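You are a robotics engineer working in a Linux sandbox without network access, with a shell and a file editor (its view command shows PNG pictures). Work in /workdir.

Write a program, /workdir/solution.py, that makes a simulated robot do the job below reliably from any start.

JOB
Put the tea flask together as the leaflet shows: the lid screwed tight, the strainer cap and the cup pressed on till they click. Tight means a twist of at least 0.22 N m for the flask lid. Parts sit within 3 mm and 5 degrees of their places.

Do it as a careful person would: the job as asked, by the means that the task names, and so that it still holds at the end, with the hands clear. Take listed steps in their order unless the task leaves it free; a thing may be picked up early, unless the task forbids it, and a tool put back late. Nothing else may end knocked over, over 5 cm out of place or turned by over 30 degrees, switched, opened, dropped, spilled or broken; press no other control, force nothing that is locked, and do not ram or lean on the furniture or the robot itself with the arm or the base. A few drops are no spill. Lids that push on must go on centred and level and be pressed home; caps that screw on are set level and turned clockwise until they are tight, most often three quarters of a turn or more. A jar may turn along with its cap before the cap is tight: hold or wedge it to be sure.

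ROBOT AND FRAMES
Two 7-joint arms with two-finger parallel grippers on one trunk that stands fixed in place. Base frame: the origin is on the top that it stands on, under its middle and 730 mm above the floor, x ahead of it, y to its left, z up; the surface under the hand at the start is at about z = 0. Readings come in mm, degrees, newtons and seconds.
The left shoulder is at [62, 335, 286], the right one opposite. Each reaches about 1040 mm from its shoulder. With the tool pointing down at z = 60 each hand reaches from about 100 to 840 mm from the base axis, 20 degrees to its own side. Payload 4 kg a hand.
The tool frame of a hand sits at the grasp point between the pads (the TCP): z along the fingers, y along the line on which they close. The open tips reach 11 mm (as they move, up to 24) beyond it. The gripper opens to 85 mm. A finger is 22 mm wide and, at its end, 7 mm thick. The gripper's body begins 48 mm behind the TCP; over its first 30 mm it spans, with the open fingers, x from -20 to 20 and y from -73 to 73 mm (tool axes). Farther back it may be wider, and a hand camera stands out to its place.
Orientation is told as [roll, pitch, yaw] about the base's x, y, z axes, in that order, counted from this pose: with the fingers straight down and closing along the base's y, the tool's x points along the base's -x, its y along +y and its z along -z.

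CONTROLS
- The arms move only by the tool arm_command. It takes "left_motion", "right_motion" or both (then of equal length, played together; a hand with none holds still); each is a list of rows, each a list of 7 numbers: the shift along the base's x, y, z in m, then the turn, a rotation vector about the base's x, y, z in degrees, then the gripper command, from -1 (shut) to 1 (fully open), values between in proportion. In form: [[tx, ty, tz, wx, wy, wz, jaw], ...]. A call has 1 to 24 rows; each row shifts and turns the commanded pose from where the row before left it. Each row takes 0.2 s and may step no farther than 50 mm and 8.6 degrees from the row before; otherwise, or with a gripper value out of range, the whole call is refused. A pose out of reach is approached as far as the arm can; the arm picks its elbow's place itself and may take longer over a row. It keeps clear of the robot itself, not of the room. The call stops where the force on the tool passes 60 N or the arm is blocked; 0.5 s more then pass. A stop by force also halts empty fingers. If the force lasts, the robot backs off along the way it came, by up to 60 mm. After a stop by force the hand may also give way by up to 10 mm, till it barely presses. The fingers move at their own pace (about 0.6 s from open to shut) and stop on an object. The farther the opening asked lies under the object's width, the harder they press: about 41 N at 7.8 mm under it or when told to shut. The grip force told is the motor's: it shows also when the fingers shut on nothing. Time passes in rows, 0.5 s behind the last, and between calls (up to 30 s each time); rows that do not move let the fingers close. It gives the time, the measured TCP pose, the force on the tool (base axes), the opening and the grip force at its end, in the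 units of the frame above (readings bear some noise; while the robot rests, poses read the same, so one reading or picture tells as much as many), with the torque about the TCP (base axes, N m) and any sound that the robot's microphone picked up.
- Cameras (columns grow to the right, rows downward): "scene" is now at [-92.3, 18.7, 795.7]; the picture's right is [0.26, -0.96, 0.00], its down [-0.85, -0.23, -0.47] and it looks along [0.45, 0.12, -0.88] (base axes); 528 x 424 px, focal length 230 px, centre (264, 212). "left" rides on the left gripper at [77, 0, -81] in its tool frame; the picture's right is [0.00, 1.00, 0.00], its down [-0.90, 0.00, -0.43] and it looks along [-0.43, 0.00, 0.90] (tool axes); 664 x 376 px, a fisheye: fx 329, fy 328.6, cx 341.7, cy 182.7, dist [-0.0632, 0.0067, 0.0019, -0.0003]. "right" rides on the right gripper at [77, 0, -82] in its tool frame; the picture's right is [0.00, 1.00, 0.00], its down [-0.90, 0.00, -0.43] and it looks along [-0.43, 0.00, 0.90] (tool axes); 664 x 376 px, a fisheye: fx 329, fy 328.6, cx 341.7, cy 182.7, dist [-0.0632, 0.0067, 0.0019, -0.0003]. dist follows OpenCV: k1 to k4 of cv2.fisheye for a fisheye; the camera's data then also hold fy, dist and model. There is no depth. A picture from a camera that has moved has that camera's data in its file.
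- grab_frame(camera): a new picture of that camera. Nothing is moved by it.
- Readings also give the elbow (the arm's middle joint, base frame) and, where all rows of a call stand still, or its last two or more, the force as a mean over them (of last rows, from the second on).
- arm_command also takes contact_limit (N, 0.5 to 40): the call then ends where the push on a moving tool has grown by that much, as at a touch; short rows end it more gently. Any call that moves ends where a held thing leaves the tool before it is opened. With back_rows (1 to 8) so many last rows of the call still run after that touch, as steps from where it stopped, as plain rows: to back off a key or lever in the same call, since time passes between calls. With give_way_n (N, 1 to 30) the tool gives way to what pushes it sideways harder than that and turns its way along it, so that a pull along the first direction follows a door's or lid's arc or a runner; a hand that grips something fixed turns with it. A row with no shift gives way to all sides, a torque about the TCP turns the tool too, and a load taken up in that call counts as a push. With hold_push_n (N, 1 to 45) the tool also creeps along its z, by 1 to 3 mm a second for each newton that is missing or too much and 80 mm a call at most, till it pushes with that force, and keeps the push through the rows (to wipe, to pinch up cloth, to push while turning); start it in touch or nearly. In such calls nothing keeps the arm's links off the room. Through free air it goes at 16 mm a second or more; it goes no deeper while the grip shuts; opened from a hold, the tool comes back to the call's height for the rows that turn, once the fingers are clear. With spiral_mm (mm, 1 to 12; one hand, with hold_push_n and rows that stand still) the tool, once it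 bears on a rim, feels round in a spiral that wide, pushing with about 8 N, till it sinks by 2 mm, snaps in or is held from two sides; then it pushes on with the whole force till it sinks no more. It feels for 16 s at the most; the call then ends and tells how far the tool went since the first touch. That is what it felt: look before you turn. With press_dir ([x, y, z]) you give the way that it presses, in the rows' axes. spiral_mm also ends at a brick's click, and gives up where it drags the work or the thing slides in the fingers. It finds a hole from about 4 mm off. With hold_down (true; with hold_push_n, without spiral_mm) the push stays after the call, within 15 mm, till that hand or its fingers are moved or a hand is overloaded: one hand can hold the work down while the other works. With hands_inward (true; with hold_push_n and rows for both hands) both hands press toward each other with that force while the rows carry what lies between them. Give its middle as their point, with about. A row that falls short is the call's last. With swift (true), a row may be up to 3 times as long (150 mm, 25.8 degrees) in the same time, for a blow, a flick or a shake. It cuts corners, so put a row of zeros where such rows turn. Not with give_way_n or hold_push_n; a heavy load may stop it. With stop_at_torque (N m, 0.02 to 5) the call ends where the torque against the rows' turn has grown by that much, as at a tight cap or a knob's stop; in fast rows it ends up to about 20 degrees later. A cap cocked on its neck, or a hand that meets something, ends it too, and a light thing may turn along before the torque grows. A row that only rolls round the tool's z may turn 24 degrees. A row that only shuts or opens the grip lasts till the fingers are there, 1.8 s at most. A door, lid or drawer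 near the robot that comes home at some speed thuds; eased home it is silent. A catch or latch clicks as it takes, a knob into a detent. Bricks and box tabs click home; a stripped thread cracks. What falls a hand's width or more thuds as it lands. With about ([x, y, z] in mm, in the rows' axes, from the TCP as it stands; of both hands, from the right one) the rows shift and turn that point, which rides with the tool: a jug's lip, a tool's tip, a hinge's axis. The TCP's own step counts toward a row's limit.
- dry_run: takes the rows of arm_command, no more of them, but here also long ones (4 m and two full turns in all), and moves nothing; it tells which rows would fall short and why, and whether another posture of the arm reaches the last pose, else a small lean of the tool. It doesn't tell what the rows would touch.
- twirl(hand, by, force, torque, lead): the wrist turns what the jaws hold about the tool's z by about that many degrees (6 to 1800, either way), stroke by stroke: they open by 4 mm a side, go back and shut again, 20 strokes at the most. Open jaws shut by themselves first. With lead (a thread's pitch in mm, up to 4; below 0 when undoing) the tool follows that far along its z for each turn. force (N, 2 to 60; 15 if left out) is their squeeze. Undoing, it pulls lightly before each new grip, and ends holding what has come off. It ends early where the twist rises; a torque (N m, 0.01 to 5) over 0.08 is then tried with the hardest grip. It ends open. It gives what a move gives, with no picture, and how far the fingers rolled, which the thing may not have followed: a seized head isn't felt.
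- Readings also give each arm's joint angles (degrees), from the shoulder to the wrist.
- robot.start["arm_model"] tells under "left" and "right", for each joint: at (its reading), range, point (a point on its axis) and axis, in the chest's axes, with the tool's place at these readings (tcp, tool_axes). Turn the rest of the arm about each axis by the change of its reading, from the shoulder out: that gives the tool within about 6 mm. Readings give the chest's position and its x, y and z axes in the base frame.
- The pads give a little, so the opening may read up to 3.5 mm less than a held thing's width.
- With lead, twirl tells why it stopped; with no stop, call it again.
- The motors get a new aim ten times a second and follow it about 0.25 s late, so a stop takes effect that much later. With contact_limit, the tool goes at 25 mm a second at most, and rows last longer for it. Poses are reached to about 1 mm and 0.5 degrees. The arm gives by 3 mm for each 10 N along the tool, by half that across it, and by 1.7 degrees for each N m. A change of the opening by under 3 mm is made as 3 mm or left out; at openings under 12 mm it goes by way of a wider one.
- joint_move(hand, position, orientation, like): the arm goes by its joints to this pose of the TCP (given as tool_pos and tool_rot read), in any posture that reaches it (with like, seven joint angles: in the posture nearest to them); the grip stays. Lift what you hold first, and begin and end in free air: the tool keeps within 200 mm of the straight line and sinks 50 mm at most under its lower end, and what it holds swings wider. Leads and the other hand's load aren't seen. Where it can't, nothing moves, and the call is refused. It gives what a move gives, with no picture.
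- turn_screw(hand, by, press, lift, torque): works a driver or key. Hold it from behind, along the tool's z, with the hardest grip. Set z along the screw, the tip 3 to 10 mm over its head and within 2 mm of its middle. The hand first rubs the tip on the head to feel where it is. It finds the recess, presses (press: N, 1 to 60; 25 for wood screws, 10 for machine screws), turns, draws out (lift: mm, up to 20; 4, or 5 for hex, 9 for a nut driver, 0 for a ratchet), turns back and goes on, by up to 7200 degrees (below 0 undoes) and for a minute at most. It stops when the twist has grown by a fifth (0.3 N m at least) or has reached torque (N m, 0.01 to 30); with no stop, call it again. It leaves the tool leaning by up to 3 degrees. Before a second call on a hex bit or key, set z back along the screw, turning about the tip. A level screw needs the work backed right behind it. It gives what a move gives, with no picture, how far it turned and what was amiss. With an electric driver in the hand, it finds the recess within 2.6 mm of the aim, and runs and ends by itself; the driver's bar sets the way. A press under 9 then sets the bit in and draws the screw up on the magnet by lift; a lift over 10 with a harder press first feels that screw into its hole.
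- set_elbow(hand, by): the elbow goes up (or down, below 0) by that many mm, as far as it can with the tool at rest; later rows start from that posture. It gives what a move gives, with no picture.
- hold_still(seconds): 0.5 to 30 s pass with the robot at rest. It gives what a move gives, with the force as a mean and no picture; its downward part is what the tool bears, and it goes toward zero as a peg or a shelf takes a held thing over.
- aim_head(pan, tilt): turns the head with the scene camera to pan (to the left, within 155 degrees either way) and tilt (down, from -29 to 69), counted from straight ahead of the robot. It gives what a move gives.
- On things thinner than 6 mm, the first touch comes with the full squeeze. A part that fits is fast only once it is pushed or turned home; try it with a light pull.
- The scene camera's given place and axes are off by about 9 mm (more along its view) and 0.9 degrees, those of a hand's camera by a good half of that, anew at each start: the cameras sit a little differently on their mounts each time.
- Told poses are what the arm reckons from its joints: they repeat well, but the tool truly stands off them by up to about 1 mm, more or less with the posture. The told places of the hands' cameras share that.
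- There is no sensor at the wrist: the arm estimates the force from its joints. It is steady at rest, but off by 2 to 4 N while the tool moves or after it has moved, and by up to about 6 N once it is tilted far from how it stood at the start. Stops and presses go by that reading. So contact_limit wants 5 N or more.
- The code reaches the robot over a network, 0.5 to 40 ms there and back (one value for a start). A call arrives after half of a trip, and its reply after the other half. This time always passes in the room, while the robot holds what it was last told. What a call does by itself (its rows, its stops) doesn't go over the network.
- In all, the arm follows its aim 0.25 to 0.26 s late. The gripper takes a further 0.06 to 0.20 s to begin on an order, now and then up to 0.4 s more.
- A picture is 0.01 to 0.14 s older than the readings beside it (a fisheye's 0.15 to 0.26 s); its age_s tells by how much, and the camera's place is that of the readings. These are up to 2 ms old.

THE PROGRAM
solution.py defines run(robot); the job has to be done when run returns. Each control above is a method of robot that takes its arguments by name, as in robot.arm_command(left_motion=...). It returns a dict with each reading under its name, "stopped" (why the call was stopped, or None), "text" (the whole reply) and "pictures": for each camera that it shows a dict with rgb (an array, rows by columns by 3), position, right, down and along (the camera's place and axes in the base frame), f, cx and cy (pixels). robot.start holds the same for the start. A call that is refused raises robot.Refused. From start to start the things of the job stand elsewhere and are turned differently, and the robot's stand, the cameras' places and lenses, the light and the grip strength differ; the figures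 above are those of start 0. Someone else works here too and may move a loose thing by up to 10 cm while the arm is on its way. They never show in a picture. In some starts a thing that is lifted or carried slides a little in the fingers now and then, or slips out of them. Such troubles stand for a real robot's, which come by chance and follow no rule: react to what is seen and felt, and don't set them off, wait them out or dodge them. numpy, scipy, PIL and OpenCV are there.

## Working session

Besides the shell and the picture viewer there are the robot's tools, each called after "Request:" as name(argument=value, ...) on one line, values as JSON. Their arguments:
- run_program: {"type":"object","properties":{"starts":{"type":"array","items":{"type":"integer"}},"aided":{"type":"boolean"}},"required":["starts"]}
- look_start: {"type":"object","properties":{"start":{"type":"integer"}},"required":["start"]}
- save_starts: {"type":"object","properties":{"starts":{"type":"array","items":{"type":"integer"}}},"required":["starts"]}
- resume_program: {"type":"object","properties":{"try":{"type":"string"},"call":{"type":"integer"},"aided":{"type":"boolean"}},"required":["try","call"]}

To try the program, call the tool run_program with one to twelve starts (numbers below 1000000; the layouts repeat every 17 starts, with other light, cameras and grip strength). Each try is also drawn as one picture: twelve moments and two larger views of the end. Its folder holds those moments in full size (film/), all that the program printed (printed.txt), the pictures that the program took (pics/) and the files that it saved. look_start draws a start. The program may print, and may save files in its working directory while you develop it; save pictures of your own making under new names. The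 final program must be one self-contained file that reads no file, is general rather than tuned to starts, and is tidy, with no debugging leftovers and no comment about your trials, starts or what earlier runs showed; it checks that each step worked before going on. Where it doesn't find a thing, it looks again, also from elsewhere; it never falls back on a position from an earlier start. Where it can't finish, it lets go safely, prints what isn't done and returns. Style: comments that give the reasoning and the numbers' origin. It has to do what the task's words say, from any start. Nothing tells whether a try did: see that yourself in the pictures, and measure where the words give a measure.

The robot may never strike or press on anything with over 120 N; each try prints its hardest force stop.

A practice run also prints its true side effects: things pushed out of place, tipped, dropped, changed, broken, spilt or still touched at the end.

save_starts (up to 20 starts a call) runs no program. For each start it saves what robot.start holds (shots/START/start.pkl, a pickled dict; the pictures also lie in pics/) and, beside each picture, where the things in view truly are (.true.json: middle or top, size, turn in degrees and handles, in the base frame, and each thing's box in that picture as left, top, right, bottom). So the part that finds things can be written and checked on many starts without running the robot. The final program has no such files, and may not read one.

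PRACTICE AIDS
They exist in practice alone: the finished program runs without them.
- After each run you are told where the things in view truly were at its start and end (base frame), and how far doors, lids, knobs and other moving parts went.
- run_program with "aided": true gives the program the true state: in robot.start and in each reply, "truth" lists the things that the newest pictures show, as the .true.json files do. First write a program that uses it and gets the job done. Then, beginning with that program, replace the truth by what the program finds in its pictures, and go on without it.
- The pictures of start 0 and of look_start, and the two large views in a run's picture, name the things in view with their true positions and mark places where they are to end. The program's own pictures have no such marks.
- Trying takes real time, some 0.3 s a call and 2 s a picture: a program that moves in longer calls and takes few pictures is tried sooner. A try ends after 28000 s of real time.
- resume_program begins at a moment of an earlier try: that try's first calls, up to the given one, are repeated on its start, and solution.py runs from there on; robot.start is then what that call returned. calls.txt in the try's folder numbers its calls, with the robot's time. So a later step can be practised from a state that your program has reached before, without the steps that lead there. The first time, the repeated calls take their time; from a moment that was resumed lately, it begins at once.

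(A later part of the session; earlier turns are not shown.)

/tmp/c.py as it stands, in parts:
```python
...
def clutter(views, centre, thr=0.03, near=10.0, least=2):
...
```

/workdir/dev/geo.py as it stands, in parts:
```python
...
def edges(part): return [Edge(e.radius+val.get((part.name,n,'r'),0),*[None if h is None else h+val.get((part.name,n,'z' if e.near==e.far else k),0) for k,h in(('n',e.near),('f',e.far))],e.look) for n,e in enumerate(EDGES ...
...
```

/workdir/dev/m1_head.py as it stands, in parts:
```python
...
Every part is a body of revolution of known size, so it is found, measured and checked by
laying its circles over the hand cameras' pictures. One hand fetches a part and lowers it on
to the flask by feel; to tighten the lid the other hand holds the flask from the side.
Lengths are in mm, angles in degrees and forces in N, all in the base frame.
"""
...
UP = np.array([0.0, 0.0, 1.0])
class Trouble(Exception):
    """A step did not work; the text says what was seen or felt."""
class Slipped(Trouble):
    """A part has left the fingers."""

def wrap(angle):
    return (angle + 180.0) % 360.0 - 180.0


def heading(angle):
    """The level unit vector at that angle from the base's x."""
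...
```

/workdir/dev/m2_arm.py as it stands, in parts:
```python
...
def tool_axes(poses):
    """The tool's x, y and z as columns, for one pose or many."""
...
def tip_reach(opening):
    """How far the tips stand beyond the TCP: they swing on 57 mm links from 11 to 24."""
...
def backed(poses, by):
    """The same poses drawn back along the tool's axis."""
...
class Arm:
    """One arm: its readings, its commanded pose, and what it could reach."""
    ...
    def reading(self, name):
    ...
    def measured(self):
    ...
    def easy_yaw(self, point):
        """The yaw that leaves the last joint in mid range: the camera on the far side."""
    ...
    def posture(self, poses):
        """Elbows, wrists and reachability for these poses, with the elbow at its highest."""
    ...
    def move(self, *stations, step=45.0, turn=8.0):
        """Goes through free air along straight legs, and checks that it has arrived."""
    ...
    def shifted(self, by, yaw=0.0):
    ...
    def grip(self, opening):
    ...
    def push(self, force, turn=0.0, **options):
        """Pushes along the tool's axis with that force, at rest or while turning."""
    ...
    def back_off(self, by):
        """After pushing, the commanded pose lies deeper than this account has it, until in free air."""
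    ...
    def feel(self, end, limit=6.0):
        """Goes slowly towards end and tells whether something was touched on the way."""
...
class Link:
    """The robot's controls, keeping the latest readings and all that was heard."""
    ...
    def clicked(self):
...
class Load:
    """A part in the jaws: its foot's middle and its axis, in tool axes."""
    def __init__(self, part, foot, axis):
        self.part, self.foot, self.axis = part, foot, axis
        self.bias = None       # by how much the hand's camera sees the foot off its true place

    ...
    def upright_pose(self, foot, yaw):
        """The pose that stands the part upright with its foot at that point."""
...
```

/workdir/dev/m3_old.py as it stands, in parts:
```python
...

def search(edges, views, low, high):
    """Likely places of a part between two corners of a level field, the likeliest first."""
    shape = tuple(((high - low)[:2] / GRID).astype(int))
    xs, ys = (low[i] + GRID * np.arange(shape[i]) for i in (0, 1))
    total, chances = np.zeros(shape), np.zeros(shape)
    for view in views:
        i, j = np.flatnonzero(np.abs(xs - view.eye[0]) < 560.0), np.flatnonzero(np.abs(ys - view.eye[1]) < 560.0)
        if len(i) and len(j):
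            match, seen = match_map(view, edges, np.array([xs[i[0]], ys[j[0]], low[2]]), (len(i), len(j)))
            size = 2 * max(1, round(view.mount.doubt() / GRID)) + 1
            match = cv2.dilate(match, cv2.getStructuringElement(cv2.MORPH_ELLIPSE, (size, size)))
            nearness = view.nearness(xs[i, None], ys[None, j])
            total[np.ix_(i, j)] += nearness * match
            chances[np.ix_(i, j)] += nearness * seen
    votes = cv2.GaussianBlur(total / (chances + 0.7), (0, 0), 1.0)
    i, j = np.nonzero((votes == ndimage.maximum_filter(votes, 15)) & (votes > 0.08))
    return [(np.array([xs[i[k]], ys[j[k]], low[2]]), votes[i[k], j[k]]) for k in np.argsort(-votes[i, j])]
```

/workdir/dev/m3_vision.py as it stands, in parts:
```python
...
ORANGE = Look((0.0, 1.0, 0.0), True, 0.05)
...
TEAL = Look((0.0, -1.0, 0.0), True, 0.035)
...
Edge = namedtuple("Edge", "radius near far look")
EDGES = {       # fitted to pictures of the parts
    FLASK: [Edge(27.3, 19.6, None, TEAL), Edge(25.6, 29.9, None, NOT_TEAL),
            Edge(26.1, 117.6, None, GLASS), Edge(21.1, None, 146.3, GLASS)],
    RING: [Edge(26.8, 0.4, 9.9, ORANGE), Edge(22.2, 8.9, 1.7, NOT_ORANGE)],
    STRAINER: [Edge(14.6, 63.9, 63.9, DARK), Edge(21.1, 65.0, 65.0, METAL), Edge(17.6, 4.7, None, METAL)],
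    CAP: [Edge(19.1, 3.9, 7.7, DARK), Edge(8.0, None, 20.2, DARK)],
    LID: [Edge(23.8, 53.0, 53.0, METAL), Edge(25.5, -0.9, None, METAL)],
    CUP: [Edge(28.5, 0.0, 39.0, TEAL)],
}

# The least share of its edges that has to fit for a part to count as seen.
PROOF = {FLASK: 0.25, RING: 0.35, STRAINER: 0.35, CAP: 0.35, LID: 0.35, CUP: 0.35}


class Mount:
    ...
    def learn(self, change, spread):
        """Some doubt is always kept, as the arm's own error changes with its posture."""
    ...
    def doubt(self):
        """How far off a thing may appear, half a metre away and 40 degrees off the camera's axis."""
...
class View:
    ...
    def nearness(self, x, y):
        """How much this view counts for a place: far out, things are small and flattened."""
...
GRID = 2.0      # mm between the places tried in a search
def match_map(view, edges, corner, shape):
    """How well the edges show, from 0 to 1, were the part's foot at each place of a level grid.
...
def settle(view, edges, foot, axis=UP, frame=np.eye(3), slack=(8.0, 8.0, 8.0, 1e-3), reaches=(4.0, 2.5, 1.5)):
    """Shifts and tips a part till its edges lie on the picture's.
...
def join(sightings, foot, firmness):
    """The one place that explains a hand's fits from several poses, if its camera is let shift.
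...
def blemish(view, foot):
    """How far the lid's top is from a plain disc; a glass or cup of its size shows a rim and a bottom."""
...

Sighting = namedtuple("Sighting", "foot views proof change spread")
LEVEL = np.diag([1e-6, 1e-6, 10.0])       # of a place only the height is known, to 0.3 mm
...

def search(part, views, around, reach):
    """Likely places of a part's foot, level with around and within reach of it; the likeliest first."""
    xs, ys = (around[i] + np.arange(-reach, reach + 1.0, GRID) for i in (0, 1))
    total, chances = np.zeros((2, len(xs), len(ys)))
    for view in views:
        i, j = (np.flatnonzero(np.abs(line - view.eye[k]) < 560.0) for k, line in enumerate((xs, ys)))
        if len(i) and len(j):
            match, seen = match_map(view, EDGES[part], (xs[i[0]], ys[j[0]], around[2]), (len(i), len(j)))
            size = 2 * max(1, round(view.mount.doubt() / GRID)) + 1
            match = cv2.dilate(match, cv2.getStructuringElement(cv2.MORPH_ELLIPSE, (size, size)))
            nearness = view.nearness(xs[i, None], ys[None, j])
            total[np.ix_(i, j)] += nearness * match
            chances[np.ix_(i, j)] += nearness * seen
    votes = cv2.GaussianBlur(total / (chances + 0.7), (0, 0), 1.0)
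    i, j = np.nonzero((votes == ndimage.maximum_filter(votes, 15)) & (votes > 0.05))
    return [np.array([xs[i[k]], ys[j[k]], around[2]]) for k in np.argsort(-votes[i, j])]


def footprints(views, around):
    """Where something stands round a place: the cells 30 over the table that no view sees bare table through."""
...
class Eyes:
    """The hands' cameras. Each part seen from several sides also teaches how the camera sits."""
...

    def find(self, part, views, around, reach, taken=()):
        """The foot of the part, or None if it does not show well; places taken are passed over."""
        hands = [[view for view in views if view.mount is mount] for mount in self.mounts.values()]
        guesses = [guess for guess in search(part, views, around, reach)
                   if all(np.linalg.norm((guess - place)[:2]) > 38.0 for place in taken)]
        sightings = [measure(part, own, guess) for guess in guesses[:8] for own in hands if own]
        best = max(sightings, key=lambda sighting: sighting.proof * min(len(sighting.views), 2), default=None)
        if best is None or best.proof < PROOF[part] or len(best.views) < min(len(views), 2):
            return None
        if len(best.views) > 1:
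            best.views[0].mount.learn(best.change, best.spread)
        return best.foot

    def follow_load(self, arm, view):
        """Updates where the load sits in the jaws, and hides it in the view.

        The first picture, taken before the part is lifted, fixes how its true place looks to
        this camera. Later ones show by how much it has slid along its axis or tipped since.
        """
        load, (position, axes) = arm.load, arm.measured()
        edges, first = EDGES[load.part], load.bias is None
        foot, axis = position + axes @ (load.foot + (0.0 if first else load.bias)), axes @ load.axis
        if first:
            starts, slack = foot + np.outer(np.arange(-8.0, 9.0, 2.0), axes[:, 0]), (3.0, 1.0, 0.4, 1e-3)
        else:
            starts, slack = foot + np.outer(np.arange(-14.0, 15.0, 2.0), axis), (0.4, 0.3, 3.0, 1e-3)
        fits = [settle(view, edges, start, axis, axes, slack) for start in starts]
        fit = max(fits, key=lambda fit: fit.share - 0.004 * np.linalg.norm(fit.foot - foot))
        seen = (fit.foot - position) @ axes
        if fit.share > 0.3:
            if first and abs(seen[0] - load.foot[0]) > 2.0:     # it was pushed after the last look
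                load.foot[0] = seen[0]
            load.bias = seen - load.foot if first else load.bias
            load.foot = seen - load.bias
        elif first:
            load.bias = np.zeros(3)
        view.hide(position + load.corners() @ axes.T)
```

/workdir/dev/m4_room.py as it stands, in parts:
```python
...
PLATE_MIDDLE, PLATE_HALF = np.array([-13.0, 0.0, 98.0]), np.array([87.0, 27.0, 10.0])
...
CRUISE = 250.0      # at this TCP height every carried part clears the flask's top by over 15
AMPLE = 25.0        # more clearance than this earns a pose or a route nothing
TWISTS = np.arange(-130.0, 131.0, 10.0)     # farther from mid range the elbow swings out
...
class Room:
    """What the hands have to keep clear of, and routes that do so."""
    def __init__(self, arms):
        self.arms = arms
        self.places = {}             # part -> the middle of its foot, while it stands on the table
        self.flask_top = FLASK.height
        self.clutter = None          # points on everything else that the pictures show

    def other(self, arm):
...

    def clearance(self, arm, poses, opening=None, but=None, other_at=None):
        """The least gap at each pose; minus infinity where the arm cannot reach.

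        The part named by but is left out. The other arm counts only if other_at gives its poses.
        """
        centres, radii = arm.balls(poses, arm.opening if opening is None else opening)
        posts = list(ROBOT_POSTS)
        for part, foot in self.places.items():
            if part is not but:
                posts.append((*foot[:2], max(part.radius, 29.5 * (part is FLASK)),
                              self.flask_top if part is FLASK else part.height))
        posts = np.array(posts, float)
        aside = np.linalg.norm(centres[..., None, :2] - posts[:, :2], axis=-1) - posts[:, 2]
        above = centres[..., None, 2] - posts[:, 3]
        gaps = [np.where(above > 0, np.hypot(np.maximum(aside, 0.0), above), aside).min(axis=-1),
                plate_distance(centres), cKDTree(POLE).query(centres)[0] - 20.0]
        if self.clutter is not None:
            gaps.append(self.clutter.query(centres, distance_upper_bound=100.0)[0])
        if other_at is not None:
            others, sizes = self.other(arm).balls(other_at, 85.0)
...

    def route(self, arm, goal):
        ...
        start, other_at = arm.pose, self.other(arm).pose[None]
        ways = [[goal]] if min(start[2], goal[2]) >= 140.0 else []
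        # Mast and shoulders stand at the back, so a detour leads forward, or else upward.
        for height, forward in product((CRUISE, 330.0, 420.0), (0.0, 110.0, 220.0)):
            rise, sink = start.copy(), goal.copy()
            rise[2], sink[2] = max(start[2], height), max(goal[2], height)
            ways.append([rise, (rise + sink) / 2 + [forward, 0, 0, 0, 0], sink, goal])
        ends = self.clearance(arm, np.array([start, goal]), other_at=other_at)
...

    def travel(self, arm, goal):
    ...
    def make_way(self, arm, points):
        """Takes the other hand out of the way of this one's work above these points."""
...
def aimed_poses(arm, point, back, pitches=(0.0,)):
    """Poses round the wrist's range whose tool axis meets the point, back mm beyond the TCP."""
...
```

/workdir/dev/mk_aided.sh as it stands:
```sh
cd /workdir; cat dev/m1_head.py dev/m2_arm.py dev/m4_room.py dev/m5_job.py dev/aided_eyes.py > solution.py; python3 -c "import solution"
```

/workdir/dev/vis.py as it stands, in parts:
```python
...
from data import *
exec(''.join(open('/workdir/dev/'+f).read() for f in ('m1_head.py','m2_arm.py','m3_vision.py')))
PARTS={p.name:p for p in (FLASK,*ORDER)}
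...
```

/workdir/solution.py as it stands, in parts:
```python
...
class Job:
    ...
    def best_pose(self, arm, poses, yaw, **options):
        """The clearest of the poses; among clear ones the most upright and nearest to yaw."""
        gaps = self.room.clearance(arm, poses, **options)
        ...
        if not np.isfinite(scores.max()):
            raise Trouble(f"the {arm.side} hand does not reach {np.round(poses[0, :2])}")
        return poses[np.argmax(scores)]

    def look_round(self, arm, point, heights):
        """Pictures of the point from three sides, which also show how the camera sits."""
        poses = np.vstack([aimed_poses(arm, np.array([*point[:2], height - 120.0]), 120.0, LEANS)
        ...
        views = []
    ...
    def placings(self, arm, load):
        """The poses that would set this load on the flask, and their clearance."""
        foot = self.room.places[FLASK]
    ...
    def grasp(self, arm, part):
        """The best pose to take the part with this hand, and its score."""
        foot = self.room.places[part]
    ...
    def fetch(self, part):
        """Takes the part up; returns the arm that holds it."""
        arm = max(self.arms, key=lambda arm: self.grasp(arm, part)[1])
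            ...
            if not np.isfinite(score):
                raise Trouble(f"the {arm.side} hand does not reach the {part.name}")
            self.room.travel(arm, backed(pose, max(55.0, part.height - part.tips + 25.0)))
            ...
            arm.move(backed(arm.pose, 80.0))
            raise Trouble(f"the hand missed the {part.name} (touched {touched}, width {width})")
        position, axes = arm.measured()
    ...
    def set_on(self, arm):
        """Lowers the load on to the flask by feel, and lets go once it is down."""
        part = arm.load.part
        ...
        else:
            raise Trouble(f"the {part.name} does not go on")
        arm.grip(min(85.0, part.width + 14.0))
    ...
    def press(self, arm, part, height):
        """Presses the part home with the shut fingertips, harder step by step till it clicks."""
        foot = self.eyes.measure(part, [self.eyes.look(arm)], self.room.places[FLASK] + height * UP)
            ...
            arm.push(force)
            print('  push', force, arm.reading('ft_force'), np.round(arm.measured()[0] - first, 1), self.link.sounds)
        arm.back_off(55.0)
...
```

```bash
cd /workdir/dev && python3 - <<'E'
s=open('m1_head.py').read()
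s=s.replace('''One hand fetches a part and lowers it on
to the flask by feel; to tighten the lid the other hand holds the flask from the side.''','''One hand fetches a part and lowers it on
to the flask by feel. While it tightens the lid it also presses down, so that the table's
friction holds the flask against more than the twist asked for.''')
i=s.index('#   tips:')
s=s[:i]+'''#   tips:   how high the fingertips end: 2 over the table, 1.5 over the cap's disc, and on the
#           others low enough to leave the pads a hold if the part slides by 10
#   entry:  the height of its foot where it first meets the flask if it is off centre
#   seat:   the height of its foot where it rests once centred, before any press or turn
#   home:   the height of its foot when it is fitted
Part = namedtuple("Part", "name radius height width tips entry seat home")
FLASK = Part("flask", 26.5, 148.0, 52.0, None, None, None, None)
RING = Part("seal ring", 27.0, 10.0, 54.0, 2.0, 148.0, 120.0, 120.0)
STRAINER = Part("strainer", 21.0, 65.0, 42.0, 46.0, 148.0, 93.0, 93.0)
CAP = Part("strainer cap", 19.5, 21.0, 16.0, 9.7, 158.0, 154.3, 153.0)
LID = Part("lid", 25.5, 53.0, 51.2, 28.0, 158.0, 138.0, 130.0)
CUP = Part("cup", 29.5, 40.0, 59.0, 14.0, 183.0, 148.2, 147.0)
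ORDER = (RING, STRAINER, CAP, LID, CUP)
'''
open('m1_head.py','w').write(s)

s=open('m3_vision.py').read()
s=s.replace('''# The least share of its edges that has to fit for a part to count as seen.
PROOF = {FLASK: 0.25, RING: 0.35, STRAINER: 0.35, CAP: 0.35, LID: 0.35, CUP: 0.35}

''','''FITTED_EDGES = {        # what still shows of a part once it is on the flask
    RING: [Edge(26.8, 0.4, 9.9, ORANGE)],
    STRAINER: EDGES[STRAINER][:2],
    CAP: EDGES[CAP],
    LID: EDGES[LID][:1],
    CUP: EDGES[CUP],
}


def flask_edges(top):
    """The flask's edges when top is the last part on it: its teal foot, the ring's rim and that part."""
    if top is None:
        return EDGES[FLASK]
    extra = EDGES[FLASK][3] if top is RING else Edge(26.8, RING.home + 0.4, None, ORANGE)
    return [*EDGES[FLASK][:2], extra,
            *(edge._replace(near=edge.near and edge.near + top.home, far=edge.far and edge.far + top.home)
              for edge in FITTED_EDGES[top])]

''').replace("CUP: [Edge(28.5, 0.0, 39.0, TEAL)]","CUP: [Edge(28.5, 0.1, 39.0, TEAL)]")
i=s.index('Sighting = namedtuple'); j=s.index('def search(')
s=s[:i]+'''Sighting = namedtuple("Sighting", "foot fits proof change spread")
LEVEL = np.diag([1e-6, 1e-6, 0.3 ** -2])        # of a thing on the table the height is known
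ALOFT = np.diag([1e-6, 1e-6, 10.0 ** -2])       # of one on the flask it is to be found


def measure(edges, views, guess, firmness):
    """Where a part stands, near guess, by those of one hand's views that agree on it.

    Its proof is the share of the edges that fit, over all views that should show them.
    """
    reach = int((5.0 + 2.0 * views[0].mount.doubt()) / GRID)
    corner = guess - GRID * np.array([reach, reach, 0])
    fits, chances = [], 0.2
    for view in views:
        match, seen = match_map(view, edges, corner, (2 * reach + 1, 2 * reach + 1))
        if seen[reach, reach] > 0.4:
            chances += view.nearness(*guess[:2])
            fit = settle(view, edges, corner + GRID * np.array([*divmod(match.argmax(), len(match)), 0]))
            if fit.share > 0.25:
                fits.append((view, fit))
    while fits:
        foot, change, spread, misses = join(fits, guess, firmness)
        if misses.max() < 14.0:
            proof = sum(fit.share * view.nearness(*guess[:2]) for view, fit in fits) / chances
            return Sighting(foot, fits, proof, change, spread)
        del fits[np.argmax(misses)]
    return Sighting(guess, [], 0.0, None, None)


'''+s[j:]
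s=s.replace('def search(part, views','def search(edges, views').replace('match_map(view, EDGES[part], (xs','match_map(view, edges, (xs')
i=s.index('    def find(self'); j=s.index('    def follow_load')
s=s[:i]+'''    def find(self, edges, views, around, reach, taken=(), firmness=LEVEL):
        """The foot of the thing with these edges, or None; places taken by others are passed over."""
        hands = [[view for view in views if view.mount is mount] for mount in self.mounts.values()]
        guesses = [guess for guess in search(edges, views, around, reach)
                   if all(np.linalg.norm((guess - place)[:2]) > 38.0 for place in taken)]
        sightings = [measure(edges, own, guess, firmness) for guess in guesses[:8] for own in hands if own]
        sightings = [sighting for sighting in sightings if len(sighting.fits) >= min(len(views), 2)]
        if edges is EDGES[LID] and len(views) > 1:      # the lid's blemish is about 0.01, others' over 0.03
            sightings = [sighting for sighting in sightings
                         if min(blemish(view, fit.foot) for view, fit in sighting.fits) < 0.022]
        best = max(sightings, key=lambda sighting: sighting.proof, default=None)
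        if best is None or best.proof < 0.25:
            return None
        if len(best.fits) > 1:
            best.fits[0][0].mount.learn(best.change, best.spread)
        return best.foot

'''+s[j:]
open('m3_vision.py','w').write(s)

s=open('m4_room.py').read()
s=s.replace('''        self.clutter = None          # points on everything else that the pictures show
''','''        self.clutter = np.zeros((0, 2))     # the table's cells that other things stand on
''')
s=s.replace('''    def clearance(self''','''    def note_clutter(self, cells, around):
        """Takes over the footprints seen round a place, except those of the parts themselves."""
        for part, foot in self.places.items():
            cells = cells[np.linalg.norm(cells - foot[:2], axis=1) > part.radius + 22.0]
        self.clutter = np.vstack([self.clutter[np.abs(self.clutter - around[:2]).max(axis=1) > 200.0], cells])

    def clearance(self''')
s=s.replace('''        if self.clutter is not None:
            gaps.append(self.clutter.query(centres, distance_upper_bound=100.0)[0])
''','''        if len(self.clutter):
            # Footprints come out 10 too wide and tell no height: cups end at 100, and the leaflet
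            # leans back by 1 in 3. Being unsure, they count less than what is known to be in the way.
            loose = cKDTree(self.clutter).query(centres[..., :2])[0] + 10.0 - radii
            loose += np.maximum(centres[..., 2] - 100.0, 0.0) / 3.0
            gaps.append(np.maximum(loose, 9.0 + loose / 4.0) + radii)
''')
s=s.replace('''        ways = [[goal]] if min(start[2], goal[2]) >= 140.0 else []
''','''        short = np.linalg.norm((goal - start)[:2]) < 100.0
        ways = [[goal]] if short and min(start[2], goal[2]) >= 140.0 else []
''')
s=s.replace('''            rise[2], sink[2] = max(start[2], height), max(goal[2], height)
''','''            rise[2] = sink[2] = max(start[2], goal[2], height)
''')
open('m4_room.py','w').write(s)
E
cat > m5_job.py <<'E'


# ------------------------------------------------------------------------------------------
# The job
# ------------------------------------------------------------------------------------------
LEANS = (0.0, -9.0, 9.0, -17.0, 17.0, -25.0, 25.0)   # close to a shoulder the tool has to lean
# A look round from 400 up takes in a circle of over 300, so these cover all that the hands reach.
LOOKOUTS = np.array([(420.0, -150.0, 0.0), (420.0, 150.0, 0.0), (250.0, 620.0, 0.0), (250.0, -620.0, 0.0)])
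WHOLE_TABLE = np.array([400.0, 0.0, 0.0]), 900.0
MOVED = 130.0       # someone may move a thing by up to 100
TIGHT = 0.26        # N m: the 0.22 asked for, and the scatter of a mean of six readings


def open_for(part):
    return min(85.0, part.width + 20.0)


class Job:
    def __init__(self, robot):
        self.link = Link(robot)
        self.arms = [Arm(self.link, side) for side in ("left", "right")]
        self.room = Room(self.arms)
        self.eyes = Eyes(self.link)
        self.edges = dict(EDGES)     # the flask's change as parts go on
        self.overview = []           # pictures from high over the parts
        self.flask_seen_by = None    # each arm has its own small error, so each measures for itself
        self.placed, self.fitted = [], []
        self.free_twists = []

    # -- finding things -------------------------------------------------------------------

    def best_pose(self, arm, poses, yaw, **options):
        """The clearest of the poses; among clear ones the most upright and nearest to yaw."""
        gaps = self.room.clearance(arm, poses, **options)
        scores = np.minimum(gaps, AMPLE) - 0.5 * np.abs(poses[:, 4]) - 0.08 * np.abs(poses[:, 3] - yaw)
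        if not np.isfinite(scores.max()):
            raise Trouble(f"the {arm.side} hand does not reach {np.round(poses[0, :2])}")
        return poses[np.argmax(scores)]

    def nearer_arm(self, point):
        return self.arms[0] if point[1] > 0 else self.arms[1]

    def look(self, arm):
        """A picture; with a load also a check of it, as it may have slid or slipped out."""
        view = self.eyes.look(arm)
        if arm.load is not None:
            if arm.reading("width") < arm.load.part.width - 4.0:
                raise Slipped(f"the {arm.load.part.name} slipped out of the fingers")
            self.eyes.follow_load(arm, view)
        return view

    def look_round(self, arm, point, heights):
        """Pictures of the point from three sides, which also show how the camera sits."""
        self.room.make_way(arm, [point])
        poses = np.vstack([aimed_poses(arm, np.array([*point[:2], height - 120.0]), 120.0, LEANS)
                           for height in heights])
        middle = arm.easy_yaw(point)
        views = []
        for twist in np.array([110.0, 0.0, -110.0]) * (1 if arm.pose[3] > middle else -1):
            self.room.travel(arm, self.best_pose(arm, poses, middle + twist))
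            views.append(self.look(arm))
        return views

    def locate(self, part, views, around, reach):
        """Notes where a part stands on the table, if the pictures show it."""
        taken = [place for other, place in self.room.places.items() if other is not part]
        foot = self.eyes.find(self.edges[part], views, around, reach, taken)
        if foot is not None:
            self.room.places[part] = foot * [1, 1, 0]
        return foot is not None

    def survey(self):
        """Finds all parts: each hand looks round from where it starts, then one from over the parts."""
        def locate_missing():
            for part in (CUP, RING, CAP, STRAINER, LID, FLASK):     # the plainest to see come first
                if part not in self.room.places:
                    self.locate(part, views, *WHOLE_TABLE)

        views = [self.look(arm) for arm in self.arms]
        for arm in self.arms:
            out = arm.pose[:2] - arm.shoulder[:2]
            views += self.look_round(arm, arm.shoulder[:2] + out * min(1.0, 480.0 / np.linalg.norm(out)), [400.0])
        locate_missing()
        for lookout in LOOKOUTS:
            if len(self.room.places) < len(EDGES):
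                views = self.look_round(self.nearer_arm(lookout), lookout, [400.0])
                locate_missing()
        if FLASK not in self.room.places:
            raise Trouble("the flask is nowhere to be seen")
        middle = np.median(list(self.room.places.values()), axis=0)
        views = self.overview = self.look_round(self.nearer_arm(middle), middle, [340.0, 400.0])
        for part, place in list(self.room.places.items()):
            self.locate(part, views, place, MOVED)
        locate_missing()

    def seek(self, part, around):
        """Looks for a part that is not where it was: from over that place, then from elsewhere."""
        if part is not FLASK:
            self.room.places.pop(part, None)
        for point in (around, *sorted(LOOKOUTS, key=lambda lookout: np.linalg.norm(lookout - around))):
            arm = next((arm for arm in self.arms if arm.load), self.nearer_arm(point))
            if self.locate(part, self.look_round(arm, point, [340.0, 400.0]), around, 400.0):
                return
        raise Lost(f"the {part.name} is nowhere to be seen standing on the table")

    def inspect(self, arm, part):
        """Measures from close by where a part stands, and what stands round it."""
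        for _ in range(4):
            before = self.room.places[part]
            height = self.room.flask_top + 100.0 if part is FLASK else 200.0
            views = self.look_round(arm, before, [height, height + 40.0, height + 80.0])
            if not self.locate(part, views, before, MOVED):
                self.seek(part, before)
            elif np.linalg.norm(self.room.places[part] - before) < 15.0:
                break
        else:
            raise Trouble(f"the {part.name} is not found in one place twice")
        for other, place in list(self.room.places.items()):
            if other not in (part, FLASK) and np.linalg.norm(place - before) < 150.0:
                self.locate(other, views, place, 30.0)
        self.room.note_clutter(footprints(self.overview + views, before), before)
        if part is FLASK:
            self.flask_seen_by = arm

    def still_there(self, arm, part):
        """Whether one picture shows the part where it was measured; by itself it is good to 3 or so."""
        foot = self.eyes.find(self.edges[part], [self.look(arm)], self.room.places[part], 14.0)
        return foot is not None and np.linalg.norm(foot - self.room.places[part]) < 4.0

    # -- taking a part up -----------------------------------------------------------------

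    def placings(self, arm, load):
        """The poses that would set this load on the flask, and their clearance."""
        foot = self.room.places[FLASK]
        poses = np.array([load.upright_pose(foot + load.part.seat * UP, arm.easy_yaw(foot) + twist)
                          for twist in TWISTS])
        above = poses.copy()
        above[:, 2] = CRUISE
        return poses, np.minimum(self.room.clearance(arm, poses, but=FLASK),
                                 self.room.clearance(arm, above, but=FLASK))

    def grasp(self, arm, part):
        """The best pose to take the part with this hand, and its score."""
        foot = self.room.places[part]
        poses = aimed_poses(arm, foot + (part.tips + 4.0) * UP, tip_reach(part.width) - 4.0, LEANS)
        poses[:, 2] += 11.0 * np.abs(np.sin(np.radians(poses[:, 4])))   # a leaning tip's low corner
        gaps = np.min([self.room.clearance(arm, backed(poses, by), open_for(part), but=part)
                       for by in (0.0, 30.0, 60.0)], axis=0)
        lifted = poses.copy()
        lifted[:, 2] = CRUISE
        scores = (np.where(arm.posture(lifted)[2], np.minimum(gaps, 18.0), -np.inf)
                  - 0.4 * np.abs(poses[:, 4]) - 0.015 * np.abs(poses[:, 3] - arm.easy_yaw(foot))
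                  - 0.006 * (np.linalg.norm(foot - arm.shoulder)
                             + np.linalg.norm(self.room.places[FLASK] - arm.shoulder)))
        for lean in LEANS:      # the lean stays as it is all the way to the flask
            chosen = poses[:, 4] == lean
            pose = poses[chosen][0]
            load = Load(part, (foot - pose[:3]) @ tool_axes(pose), UP @ tool_axes(pose))
            scores[chosen] += min(self.placings(arm, load)[1].max(), 18.0)
        return poses[np.argmax(scores)], scores.max() + 1.0 * (arm is self.flask_seen_by)

    def fetch(self, part):
        """Takes the part up; returns the arm that holds it."""
        if part not in self.room.places:
            self.seek(part, self.room.places[FLASK])
        arm = max(self.arms, key=lambda arm: self.grasp(arm, part)[1])
        self.room.make_way(arm, [self.room.places[part], self.room.places[FLASK]])
        if arm is not self.flask_seen_by:
            self.inspect(arm, FLASK)
        self.inspect(arm, part)
        foot, (pose, score) = self.room.places[part], self.grasp(arm, part)
        if not np.isfinite(score):
            raise Trouble(f"the {arm.side} hand does not reach the {part.name}")
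        self.room.travel(arm, backed(pose, 55.0))
        if not self.still_there(arm, part):
            raise Trouble(f"the {part.name} is no longer where it was")
        arm.grip(open_for(part))
        arm.move(backed(pose, part.height - part.tips + 8.0))
        if arm.feel(pose, 8.0) or abs(arm.grip(0.0) - part.width) > 2.5:
            raise Trouble(f"the hand missed the {part.name}")
        position, axes = arm.measured()
        arm.load = Load(part, (foot - position) @ axes * [1, 0, 1], UP @ axes)   # the jaws centre it
        arm.load.origin = self.room.places.pop(part)
        self.look(arm)
        # The mast's plate overhangs the table: draw away from it before going up.
        lifted = arm.shifted([0.0, 0.0, 8.0])
        away = (foot - np.clip(foot, PLATE_MIDDLE - PLATE_HALF, PLATE_MIDDLE + PLATE_HALF))[:2]
        distance = np.linalg.norm(away) + 1e-6
        drawn = lifted + [*(away / distance * max(0.0, part.radius + 14.0 - distance)), 0, 0, 0]
        arm.move(lifted, drawn, drawn + [0, 0, 60.0, 0, 0], step=20.0)
        self.look(arm)
        return arm

    # -- putting it on the flask ----------------------------------------------------------

    def over_flask(self, arm, pose_for):
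        """Goes to cruising height over the pose that suits the flask's place, and makes sure of that place."""
        for _ in range(3):
            pose = pose_for()
            self.room.travel(arm, backed(pose, (CRUISE + 10.0 - pose[2]) / np.cos(np.radians(pose[4])))
                             if arm.load is None else np.array([*pose[:2], CRUISE + 10.0, *pose[3:]]))
            if self.still_there(arm, FLASK):
                return pose
            self.inspect(arm, FLASK)
        raise Trouble("the flask is not found in one place twice")

    def set_on(self, arm):
        """Lowers the load on to the flask by feel, and lets go once it is down."""
        def placing():
            poses, gaps = self.placings(arm, arm.load)
            twists = np.abs(poses[:, 3] - arm.easy_yaw(self.room.places[FLASK]))
            return poses[np.argmax(np.minimum(gaps, AMPLE) - 0.02 * twists)]

        part, yaw = arm.load.part, self.over_flask(arm, placing)[3]
        self.link.sounds.clear()
        for attempt in range(10):
            # A part that lands on a rim is lifted and tried again on a spiral round the aim.
            aim = self.room.places[FLASK] + 1.0 * np.sqrt(attempt) * heading(137.5 * attempt)
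            arm.move(arm.load.upright_pose(aim + (part.entry + 14.0) * UP, yaw), step=25.0)
            self.look(arm)
            arm.move(arm.load.upright_pose(aim + (part.entry + 6.0) * UP, yaw))
            touched = arm.feel(arm.load.upright_pose(aim + (part.seat - 10.0) * UP, yaw))
            self.look(arm)
            position, axes = arm.measured()
            height = (position + axes @ arm.load.foot)[2]
            print("  down", attempt, touched, round(height, 1), self.link.sounds)  # DEV
            if not touched:
                raise Trouble(f"the {part.name} met no flask")
            # Ring and strainer stop short as the fingertips meet the flask, and drop the rest.
            if height < part.seat + (18.0 if part in (RING, STRAINER) else 4.0):
                break
            arm.move(arm.shifted([0.0, 0.0, max(part.entry + 6.0 - height, 1.0)]), step=20.0)
        else:
            raise Trouble(f"the {part.name} does not go on")
        arm.grip(min(85.0, part.width + 14.0))
        arm.load = None
        arm.move(backed(arm.pose, 55.0))
        arm.grip(85.0)

    def press(self, arm, part):
        """Presses the part home with the shut fingertips, harder step by step till it clicks."""
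        def pressing():
            top = self.room.places[FLASK] + (part.seat + part.height) * UP
            poses = aimed_poses(arm, top, tip_reach(0.0), LEANS[:3])
            return self.best_pose(arm, poses, arm.pose[3], opening=0.0, but=FLASK)

        pose = self.over_flask(arm, pressing)
        arm.grip(0.0)
        arm.move(backed(pose, 8.0), step=25.0)
        if not arm.feel(backed(pose, -6.0)):
            raise Trouble(f"the fingertips met no {part.name}")
        for force in (18.0, 26.0, 33.0, 39.0, 45.0):
            arm.push(force)
            print("  push", force, arm.reading("ft_force"), self.link.sounds)  # DEV
            if self.link.clicked():
                break
        arm.back_off(55.0)
        arm.grip(85.0)
        if not self.link.clicked():
            raise Trouble(f"the {part.name} does not click")

    def tighten(self, arm):
        """Screws the lid down in half turns till the flask itself turns on the table.

        Pressed down with 42 N the flask slips only at about 0.4 N m, which is then the lid's
        twist. The twist reading is off by as much with the posture, so it is compared with that
        of the strokes in which the lid still ran free.
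        """
        def stroke_start(arm):
            foot = self.room.places[FLASK]
            return np.array([*foot[:2], LID.seat + LID.height - 27.0, arm.easy_yaw(foot) + 90.0, 0.0])

        def room_to_turn(arm):
            sweep = stroke_start(arm) - np.outer(np.arange(0.0, 181.0, 10.0), [0, 0, 0, 1, 0])
            return min(AMPLE, self.room.clearance(arm, sweep, 66.0, but=FLASK).min())

        arm = max([arm, self.room.other(arm)], key=room_to_turn)
        self.room.make_way(arm, [self.room.places[FLASK]])
        pose = self.over_flask(arm, lambda: stroke_start(arm))
        lowest, tight = LID.home + LID.height - 27.0, 0
        arm.grip(70.0)
        arm.move(backed(pose, 50.0))
        for stroke in range(9):
            arm.move(backed(pose, 6.0), pose, step=20.0, turn=20.0)
            if abs(arm.grip(0.0) - LID.width) > 2.5:
                raise Trouble("the hand missed the lid on the flask")
            force = 12.0 if stroke < 2 else 42.0        # lightly till the thread has taken
            arm.push(force)
            arm.push(force, -150.0)
            twists = []
            for _ in range(6):
                arm.push(force, -4.0)
                twists.append(arm.reading("moment")[2])
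            print("  stroke", stroke, np.round(arm.measured()[0], 1), round(np.mean(twists), 2), self.link.sounds)  # DEV
            if stroke > 2 and np.mean(twists) > np.mean(self.free_twists) + TIGHT:
                tight += 1
            elif stroke in (2, 3) and len(self.free_twists) < 2:
                self.free_twists.append(np.mean(twists))
            arm.push(2.0)       # opened under load, the hand would spring forward
            arm.grip(66.0)
            arm.back_off(10.0 if stroke < 2 else 20.0)
            # The flask walks a little as it turns, and the lid sinks by its 4 mm pitch.
            self.room.places[FLASK][:2] = pose[:2] = arm.pose[:2]
            pose[2] = max(pose[2] - 1.9, lowest)
            if tight == 2:
                break
        arm.move(backed(arm.pose, 70.0), step=20.0)
        arm.grip(85.0)
        if not tight:
            raise Trouble("the lid does not come tight")
        return arm

    def seen_on_flask(self, arm, part):
        """By how much the part is seen to stand over its home, or None; measures the flask anew."""
        top = max(self.room.flask_top, part.seat + part.height)
        views = self.look_round(arm, self.room.places[FLASK], [top + 80.0, top + 120.0, top + 160.0])
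        around = self.room.places[FLASK] + part.home * UP
        foot = self.eyes.find(FITTED_EDGES[part], views, around, MOVED, firmness=ALOFT)
        print("  seen", part.name, foot is not None and np.round(foot - around, 1))  # DEV
        if foot is None or abs(foot[2] - part.home) > 20.0:
            return None
        self.edges[FLASK], self.room.flask_top = flask_edges(part, foot[2]), top
        self.room.places[FLASK] = foot * [1, 1, 0]
        self.flask_seen_by = arm if self.locate(FLASK, views, self.room.places[FLASK], 14.0) else None
        return foot[2] - part.home

    def fit(self, part):
        """One part from the table to its home, going on from where an earlier attempt got to."""
        arm = next((arm for arm in self.arms if arm.load), self.flask_seen_by or self.nearer_arm(self.room.places[FLASK]))
        if part not in self.placed:
            arm = arm if arm.load else self.fetch(part)
            self.set_on(arm)
            self.placed.append(part)
            self.edges[FLASK] = flask_edges(part, part.seat)
            self.room.flask_top = max(self.room.flask_top, part.seat + part.height)
        if part in (CAP, CUP):
            self.press(arm, part)
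        if part is LID:
            arm = self.tighten(arm)
        proud = self.seen_on_flask(arm, part)
        # Ring and strainer may hang a little, as cap and lid will push them home.
        if proud is None or proud > (18.0 if part in (RING, STRAINER) else 3.0):
            raise Trouble(f"the {part.name} is not seen at its place on the flask")
        self.fitted.append(part)

    def recover(self, trouble):
        """Brings the hands up and clear after a step that failed."""
        for arm in self.arms:
            lost = arm.load is not None and arm.reading("width") < arm.load.part.width - 4.0
            lost = lost or (arm.load is not None and isinstance(trouble, Slipped))
            part, under = arm.load and arm.load.part, arm.pose[:3] * [1, 1, 0]
            if lost:
                arm.load = None
            elif arm.load is None and arm.reading("width") > 5.0:
                arm.grip(min(85.0, max(arm.opening, arm.reading("width") + 14.0)))
            if arm.pose[2] < 200.0:
                arm.back_off(70.0)
            if arm.load is None and arm.opening < 85.0:
                arm.grip(85.0)
            if lost:
                self.seek(part, under)

    def assemble(self):
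        self.survey()
        for part in ORDER:
            for attempts_left in range(5, -1, -1):
                try:
                    self.fit(part)
                    break
                except Trouble as trouble:
                    if not attempts_left or isinstance(trouble, Lost):
                        raise
                    print(f"Trying again: {trouble}.")
                    self.recover(trouble)


def run(robot):
    job = Job(robot)
    try:
        job.assemble()
        print("The flask is put together.")
    except Trouble as trouble:
        left = ", ".join(part.name for part in ORDER if part not in job.fitted)
        print(f"Not done: {trouble}. Still to be fitted: {left}.")
E
python3 - <<'E'
s=open('/workdir/dev/m3_vision.py').read()
s=s.replace('''def flask_edges(top):
    """The flask's edges when top is the last part on it: its teal foot, the ring's rim and that part."""
    if top is None:
        return EDGES[FLASK]
''','''def flask_edges(top, height):
    """The flask's edges when top is the last part on it: its teal foot, the ring's rim and that part."""
''').replace("edge.near + top.home, far=edge.far and edge.far + top.home","edge.near + height, far=edge.far and edge.far + height")
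open('/workdir/dev/m3_vision.py','w').write(s)
s=open('/workdir/dev/m1_head.py').read()
s=s.replace('''def wrap(''','''class Lost(Trouble):
    """A part is not to be found, so trying again is no use."""


def wrap(''',1)
open('/workdir/dev/m1_head.py','w').write(s)
s=open('/workdir/dev/m2_arm.py').read()
s=s.replace('''        self.bias = None  ''','''        self.origin = None     # where it stood
        self.bias = None  ''')
open('/workdir/dev/m2_arm.py','w').write(s)
E
cat > logger.py <<'E'


# ---- development only: logs pictures, and compares with the truth where there is one ----
import json, sys, time
NAMES={'tea flask':FLASK,'seal ring':RING,'tea strainer':STRAINER,'strainer cap':CAP,'flask lid':LID,'flask cup':CUP}
np.set_printoptions(precision=1,suppress=True,linewidth=170)
_call=Link.call; TRUTH={}; LAST={}; LOG=[]; JOB=[]
def call(self, control, **a):
    r=_call(self,control,**a); LAST['r']=r
    for l in r['text'].splitlines():
        if l.startswith('heard') and 'snap' not in l: print('   ',l,self.reply['clock'],tags()[0][:4])
    if r.get('stopped') and 'contact_limit' not in a: print('    STOP',control,r['stopped'][:110],self.reply['clock'],tags()[0][:4])
    return r
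Link.call=call
def tags():
    fr=sys._getframe(2); t=[]; part=None
    while fr is not None:
        if isinstance(fr.f_locals.get('self'),Job):
            if fr.f_code.co_name not in('look','assemble'): t.append(fr.f_code.co_name)
            JOB[:]=[fr.f_locals['self']]
            if part is None and isinstance(fr.f_locals.get('part'),Part): part=fr.f_locals['part'].name
        fr=fr.f_back
    return t,part
_look=Eyes.look
def look(self, arm):
    view=_look(self,arm); r=LAST['r']; t,part=tags(); job=JOB[0]; held=[a.load.part for a in job.arms if a.load]
    for x in r.get('truth',[]):
        if x['name'] in NAMES:
            p=NAMES[x['name']]; old=TRUTH.get(p)
            if old and p not in job.placed and p not in held and np.abs(np.array(old['centre'])-x['centre']).max()>8 and t[0] not in ('seen_on_flask',) and old['centre'][2]<100 and x['centre'][2]<100:
                print('    MOVED',p.name,old['centre'],'->',x['centre'],'tilt',x['tilt'],'t',self.link.reply['clock'],t[:3])
            TRUTH[p]=x
    p,R=arm.measured(); pic=view.lens; n=view.n=len(LOG); cv2.imwrite(f'v{n:03d}.png',pic['rgb'][:,:,::-1])
    LOG.append(dict(n=n,tag=t,part=part,side=arm.side,tcp=p.tolist(),axes=R.tolist(),width=float(arm.reading('width')),load=arm.load and [arm.load.part.name,arm.load.foot.tolist(),arm.load.axis.tolist()],done=[d.name for d in job.placed],
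        cam={k:(v.tolist() if isinstance(v,np.ndarray) else v) for k,v in pic.items() if k!='rgb'},truth=r.get('truth',[]),clock=self.link.reply['clock'],elbows=[a.reading('elbow').tolist() for a in job.arms],q=arm.reading('joint angles').tolist(),
        pose=arm.pose.tolist(),mount=view.mount.error.tolist(),spread=view.mount.spread.tolist(),places={k.name:v.tolist() for k,v in job.room.places.items()}))
    json.dump(LOG,open('views.json','w'))
    return view
Eyes.look=look
_find=Eyes.find; _measure=measure; SEEN=[]
def measure(*a):
    r=_measure(*a); SEEN.append(r); return r
def find(self, edges, views, around, reach, taken=(), firmness=LEVEL):
    SEEN.clear(); f=_find(self,edges,views,around,reach,taken,firmness); t,_=tags()
    part=next((p for p in ORDER if edges is EDGES[p] or edges is FITTED_EDGES[p]),FLASK); x=TRUTH.get(part)
    ref=np.array([*x['centre'][:2],x['foot_top_z'][0]]) if x else around
    b=sorted(SEEN,key=lambda s:-s.proof); good=[s for s in b if np.linalg.norm((s.foot-ref)[:2])<15]; bad=[s for s in b if np.linalg.norm((s.foot-ref)[:2])>=15 and s.proof>.2]
    print('    find',views[-1].n,'/'.join(t[:2]),part.name,'NONE' if f is None else f-ref,*('%.2f/%d'%(s.proof,len(s.fits)) for s in good[:1]),*('(%.2f/%d %s)'%(s.proof,len(s.fits),s.foot[:2].astype(int)) for s in bad[:1]),'d%.1f'%views[-1].mount.doubt())
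    return f
Eyes.find=find
_follow=Eyes.follow_load
def follow_load(self, arm, view):
    first=arm.load.bias is None; old=arm.load.foot.copy(); _follow(self,arm,view); l=arm.load; p,R=arm.measured(); x=TRUTH.get(l.part)
    print('    load',view.n,'step',l.foot-old,*(['bias',l.bias] if first else []),*(['err',l.foot+l.axis*l.part.height/2-(np.array(x['centre'])-p)@R,x['tilt']] if x else []))
Eyes.follow_load=follow_load
_fit=Job.fit
def fit(self, part):
    print(part.name,'t',self.link.reply['clock']); _fit(self,part)
Job.fit=fit
E
cat > mk.sh <<'E'
cd /workdir; cat dev/m1_head.py dev/m2_arm.py dev/m3_vision.py dev/m4_room.py dev/m5_job.py dev/logger.py $1 > solution.py; python3 -c "import solution"
E
sh mk.sh
```

```text
(no output)
```

Request:
run_program(starts=[2,14], aided=true)

```text
start 2: the program ran to its end; ended at 117 s after 73 calls; force stops 0; side effects: tf seal is still touched; picture: runs/025_start2/film.png
truly, at the start (base frame, mm): tea flask middle [596.0, -174.0, 74.0], turned 133.0 degrees; seal ring middle [144.0, -157.0, 5.0], turned 39.0 degrees; tea strainer middle [582.0, -51.0, 33.0], turned -159.0 degrees; strainer cap middle [251.0, -101.0, 11.0], turned -40.0 degrees; flask lid middle [365.0, -78.0, 27.0], turned 3.0 degrees; flask cup middle [387.0, -198.0, 20.0], turned 112.0 degrees; flask leaflet middle [420.0, 157.0, 133.0], turned -11.0 degrees; tall guest glass middle [733.0, 42.0, 50.0], turned -171.0 degrees; guest cup middle [733.0, 130.0, 36.0], turned 4.0 degrees
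truly, at the end (base frame, mm): tea flask middle [596.0, -174.0, 74.0], turned 133.0 degrees; seal ring middle [163.0, -120.0, 207.0], turned 39.0 degrees; tea strainer middle [582.0, -51.0, 33.0], turned -159.0 degrees; strainer cap middle [251.0, -101.0, 11.0], turned -40.0 degrees; flask lid middle [365.0, -78.0, 27.0], turned 3.0 degrees; flask cup middle [387.0, -198.0, 20.0], turned 112.0 degrees; cracked propeller middle [-65.0, -170.0, 16.0], turned 20.0 degrees; flask leaflet middle [420.0, 157.0, 133.0], turned -11.0 degrees
    find 7 locate/locate_missing cup [ 0.5 -0.8 -0. ] 0.84/3 (0.35/3 [ 598 -173]) d9.5
    find 7 locate/locate_missing seal ring [-3.6 -0.3 -0. ] 0.78/2 d8.6
    find 7 locate/locate_missing strainer cap [-1.9  0.9 -0. ] 0.74/2 (0.39/3 [581 -42]) d8.1
    find 7 locate/locate_missing strainer [ 0.4 -1.9  0.1] 0.75/3 (0.53/2 [ 730 -124]) d6.6
    find 7 locate/locate_missing lid [ 0.  -0.6 -0. ] 0.85/3 (0.70/3 [ 588 -162]) d6.6
    find 7 locate/locate_missing flask [ 0.  -0.5  0.1] 0.43/3 d5.6
    find 10 locate/survey cup [-0.1 -2.8 -0. ] 0.77/3 d4.3
    find 10 locate/survey seal ring [-1.1 -2.9 -0. ] 0.78/2 d4.1
    find 10 locate/survey strainer cap [-0.8 -2.4 -0. ] 0.78/3 d4.0
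    find 10 locate/survey strainer [-0.3 -2.   0. ] 0.79/2 d3.8
    find 10 locate/survey lid [-0.3 -2.3  0. ] 0.83/3 d3.6
    find 10 locate/survey flask [ 1.1 -1.6 -0. ] 0.45/2 d3.3
seal ring t 61.8
    find 13 locate/inspect flask [-0.4 -1.7  0.1] 0.62/3 d2.3
    find 13 locate/inspect strainer [-0.8 -2.5  0. ] 0.77/3 d2.2
    find 16 locate/inspect seal ring [-0.4 -2.2  0. ] 0.82/3 d2.2
    find 16 locate/inspect strainer cap [-0.5 -1.6 -0. ] 0.79/3 d2.2
    find 17 still_there/fetch seal ring [-0.6 -2.9  0. ] 0.71/1 d2.2
    load 18 step [0. 0. 0.] bias [-0.1  0.3 -0.7] err [-1.6  0.6  0.5] 0
    load 19 step [ 0.1  0.2 -0.9] err [-1.   0.1  0.4] 0
Trying again: the right hand has no way to [ 600. -174.  260.].
seal ring t 112.2
Trying again: the right hand has no way to [ 600. -174.  260.].
seal ring t 114.5
Trying again: the right hand has no way to [ 600. -174.  260.].
seal ring t 115.3
Trying again: the right hand has no way to [ 600. -174.  260.].
seal ring t 116.1
Trying again: the right hand has no way to [ 600. -174.  260.].
seal ring t 116.9
Not done: the right hand has no way to [ 600. -174.  260.]. Still to be fitted: seal ring, strainer, strainer cap, lid, cup.

start 14: the program ran to its end; ended at 628 s after 453 calls; force stops 0; side effects: none; picture: runs/025_start14/film.png
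truly, at the start (base frame, mm): tea flask middle [300.0, 26.0, 74.0], turned -100.0 degrees; seal ring middle [243.0, 267.0, 5.0], turned 23.0 degrees; tea strainer middle [229.0, 158.0, 33.0], turned -134.0 degrees; strainer cap middle [62.0, 114.0, 11.0], turned 101.0 degrees; flask lid middle [189.0, -85.0, 27.0], turned -123.0 degrees; flask cup middle [332.0, 194.0, 20.0], turned -169.0 degrees; flask leaflet middle [563.0, 173.0, 133.0], turned -77.0 degrees; tall guest glass middle [392.0, -183.0, 50.0], turned 99.0 degrees; dimpled guest glass middle [310.0, -188.0, 28.0], turned 37.0 degrees; guest cup middle [480.0, -183.0, 36.0], turned -86.0 degrees; guest cup middle [224.0, -183.0, 36.0], turned 111.0 degrees; guest cup middle [311.0, -275.0, 36.0], turned -50.0 degrees; dimpled guest glass middle [395.0, -280.0, 28.0], turned 50.0 degrees; guest cup middle [478.0, -279.0, 36.0], turned 51.0 degrees; dimpled guest glass middle [225.0, -279.0, 28.0], turned 99.0 degrees
truly, at the end (base frame, mm): tea flask middle [302.0, 29.0, 74.0], turned -55.0 degrees; seal ring middle [301.0, 29.0, 125.0], turned 65.0 degrees; tea strainer middle [301.0, 29.0, 126.0], turned -97.0 degrees; flask lid middle [302.0, 29.0, 156.0], turned -91.0 degrees; flask cup middle [302.0, 29.0, 167.0], turned 165.0 degrees; tall guest glass middle [392.0, -183.0, 50.0], turned 99.0 degrees; guest cup middle [224.0, -183.0, 36.0], turned 111.0 degrees; dimpled guest glass middle [310.0, -188.0, 28.0], turned 37.0 degrees; flask leaflet middle [563.0, 173.0, 133.0], turned -77.0 degrees; guest cup middle [480.0, -183.0, 36.0], turned -86.0 degrees; guest cup middle [311.0, -275.0, 36.0], turned -50.0 degrees; dimpled guest glass middle [395.0, -280.0, 28.0], turned 50.0 degrees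; dimpled guest glass middle [225.0, -279.0, 28.0], turned 99.0 degrees; guest cup middle [478.0, -279.0, 36.0], turned 51.0 degrees
ush 18.0 [-4.6 -2.9 17.5] ['heard: snap']
    find 63 seen_on_flask/fit strainer cap [0.1 1.  1.1] 0.78/3 (0.34/1 [155  46]) d3.3
  seen strainer cap [0.2 0.5 1.1]
    find 63 locate/seen_on_flask flask [-0.   1.6 -0. ] 0.72/3 d3.2
lid t 332.9
    find 66 locate/inspect lid [0.2 0.4 0. ] 0.79/3 (0.63/2 [ 311 -188]) d3.2
    find 67 still_there/fetch lid NONE 0.00/0 d3.2
Trying again: the lid is no longer where it was.
lid t 354.2
    find 70 locate/inspect lid [0.1 0.3 0. ] 0.79/3 (0.32/1 [ 311 -189]) d3.2
    find 71 still_there/fetch lid [-0.1  2.3  0. ] 0.26/1 d3.2
    load 72 step [0. 0. 0.] bias [-0.1 -0.3 -0.4] err [0.4 0.1 0.5] 0
    load 73 step [ 0.1 -0.1 -0.1] err [ 0.6 -0.1 -0.4] 0
    load 74 step [ 0.2  0.1 -0.2] err [ 0.9  0.2 -0.3] 0
    find 74 still_there/over_flask flask [-0.3  1.5 -0. ] 0.60/1 d3.2
    load 75 step [ 0.  -0.3  0.2] err [ 0.4 -0.4  0.3] 0
    load 76 step [-0.3  0.1 -0.7] err [ 0.4  0.2 -0.4] 0
  down 0 True 138.9 []
    find 77 still_there/over_flask flask [-0.5  1.   0. ] 0.61/1 d3.2
  stroke 0 [300.3  28.6 162.2] -0.01 []
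  stroke 1 [300.1  28.9 159.3] -0.04 []
  stroke 2 [301.   29.4 153.6] 0.02 []
  stroke 3 [301.   29.2 151.5] 0.07 []
  stroke 4 [302.6  29.9 150.8] 0.4 []
  stroke 5 [302.5  31.5 150.3] 0.4 []
    find 80 seen_on_flask/fit lid [-0.3  0.8  0.1] 0.62/2 (0.56/1 [179  47]) d3.2
  seen lid [0.8 2.8 0.1]
    find 80 locate/seen_on_flask flask [-0.3  0.8  0. ] 0.74/3 d3.1
cup t 535.2
    find 83 locate/inspect flask [ 0.  -0.2  0. ] 0.65/3 d3.3
    find 86 locate/inspect cup [ 0.3 -0.3 -0. ] 0.72/3 d3.2
    find 87 still_there/fetch cup [ 0.2  0.  -0. ] 0.69/1 d3.2
    load 88 step [-0.  0.  0.] bias [-0.3 -0.  -0.2] err [ 0.4  0.6 -0. ] 0
    load 89 step [ 0.3 -0.3 -0.3] err [ 0.3 -0.2 -0.3] 0
    load 90 step [0.1 0.2 0.1] err [0.9 0.3 0.1] 0
    find 90 still_there/over_flask flask [-0.2  0.1  0.1] 0.55/1 d3.2
    load 91 step [ 0.1 -0.  -3.5] err [ 0.7  0.3 -0.8] 0
    load 92 step [ 0.2 -0.2  0.2] err [ 0.7  0.1 -0.3] 0
  down 0 True 162.3 []
    load 93 step [ 0.   0.  -0.2] err [ 1.3  0.4 -0.3] 0
    load 94 step [-0.1  0.3 -0. ] err [ 0.9  0.4 -0.5] 0
  down 1 True 149.5 []
    find 95 still_there/over_flask flask [-0.   0.1  0. ] 0.56/1 d3.2
  push 18.0 [-4.2  3.4 17.8] []
  push 26.0 [-4.9  3.8 26.6] ['heard: snap']
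    find 98 seen_on_flask/fit cup [-0.3 -0.1  0.1] 0.80/3 d3.1
  seen cup [0.6 0.1 0.1]
    find 98 locate/seen_on_flask flask [-0.3 -0.1 -0. ] 0.65/3 d3.1
The flask is put together.
```

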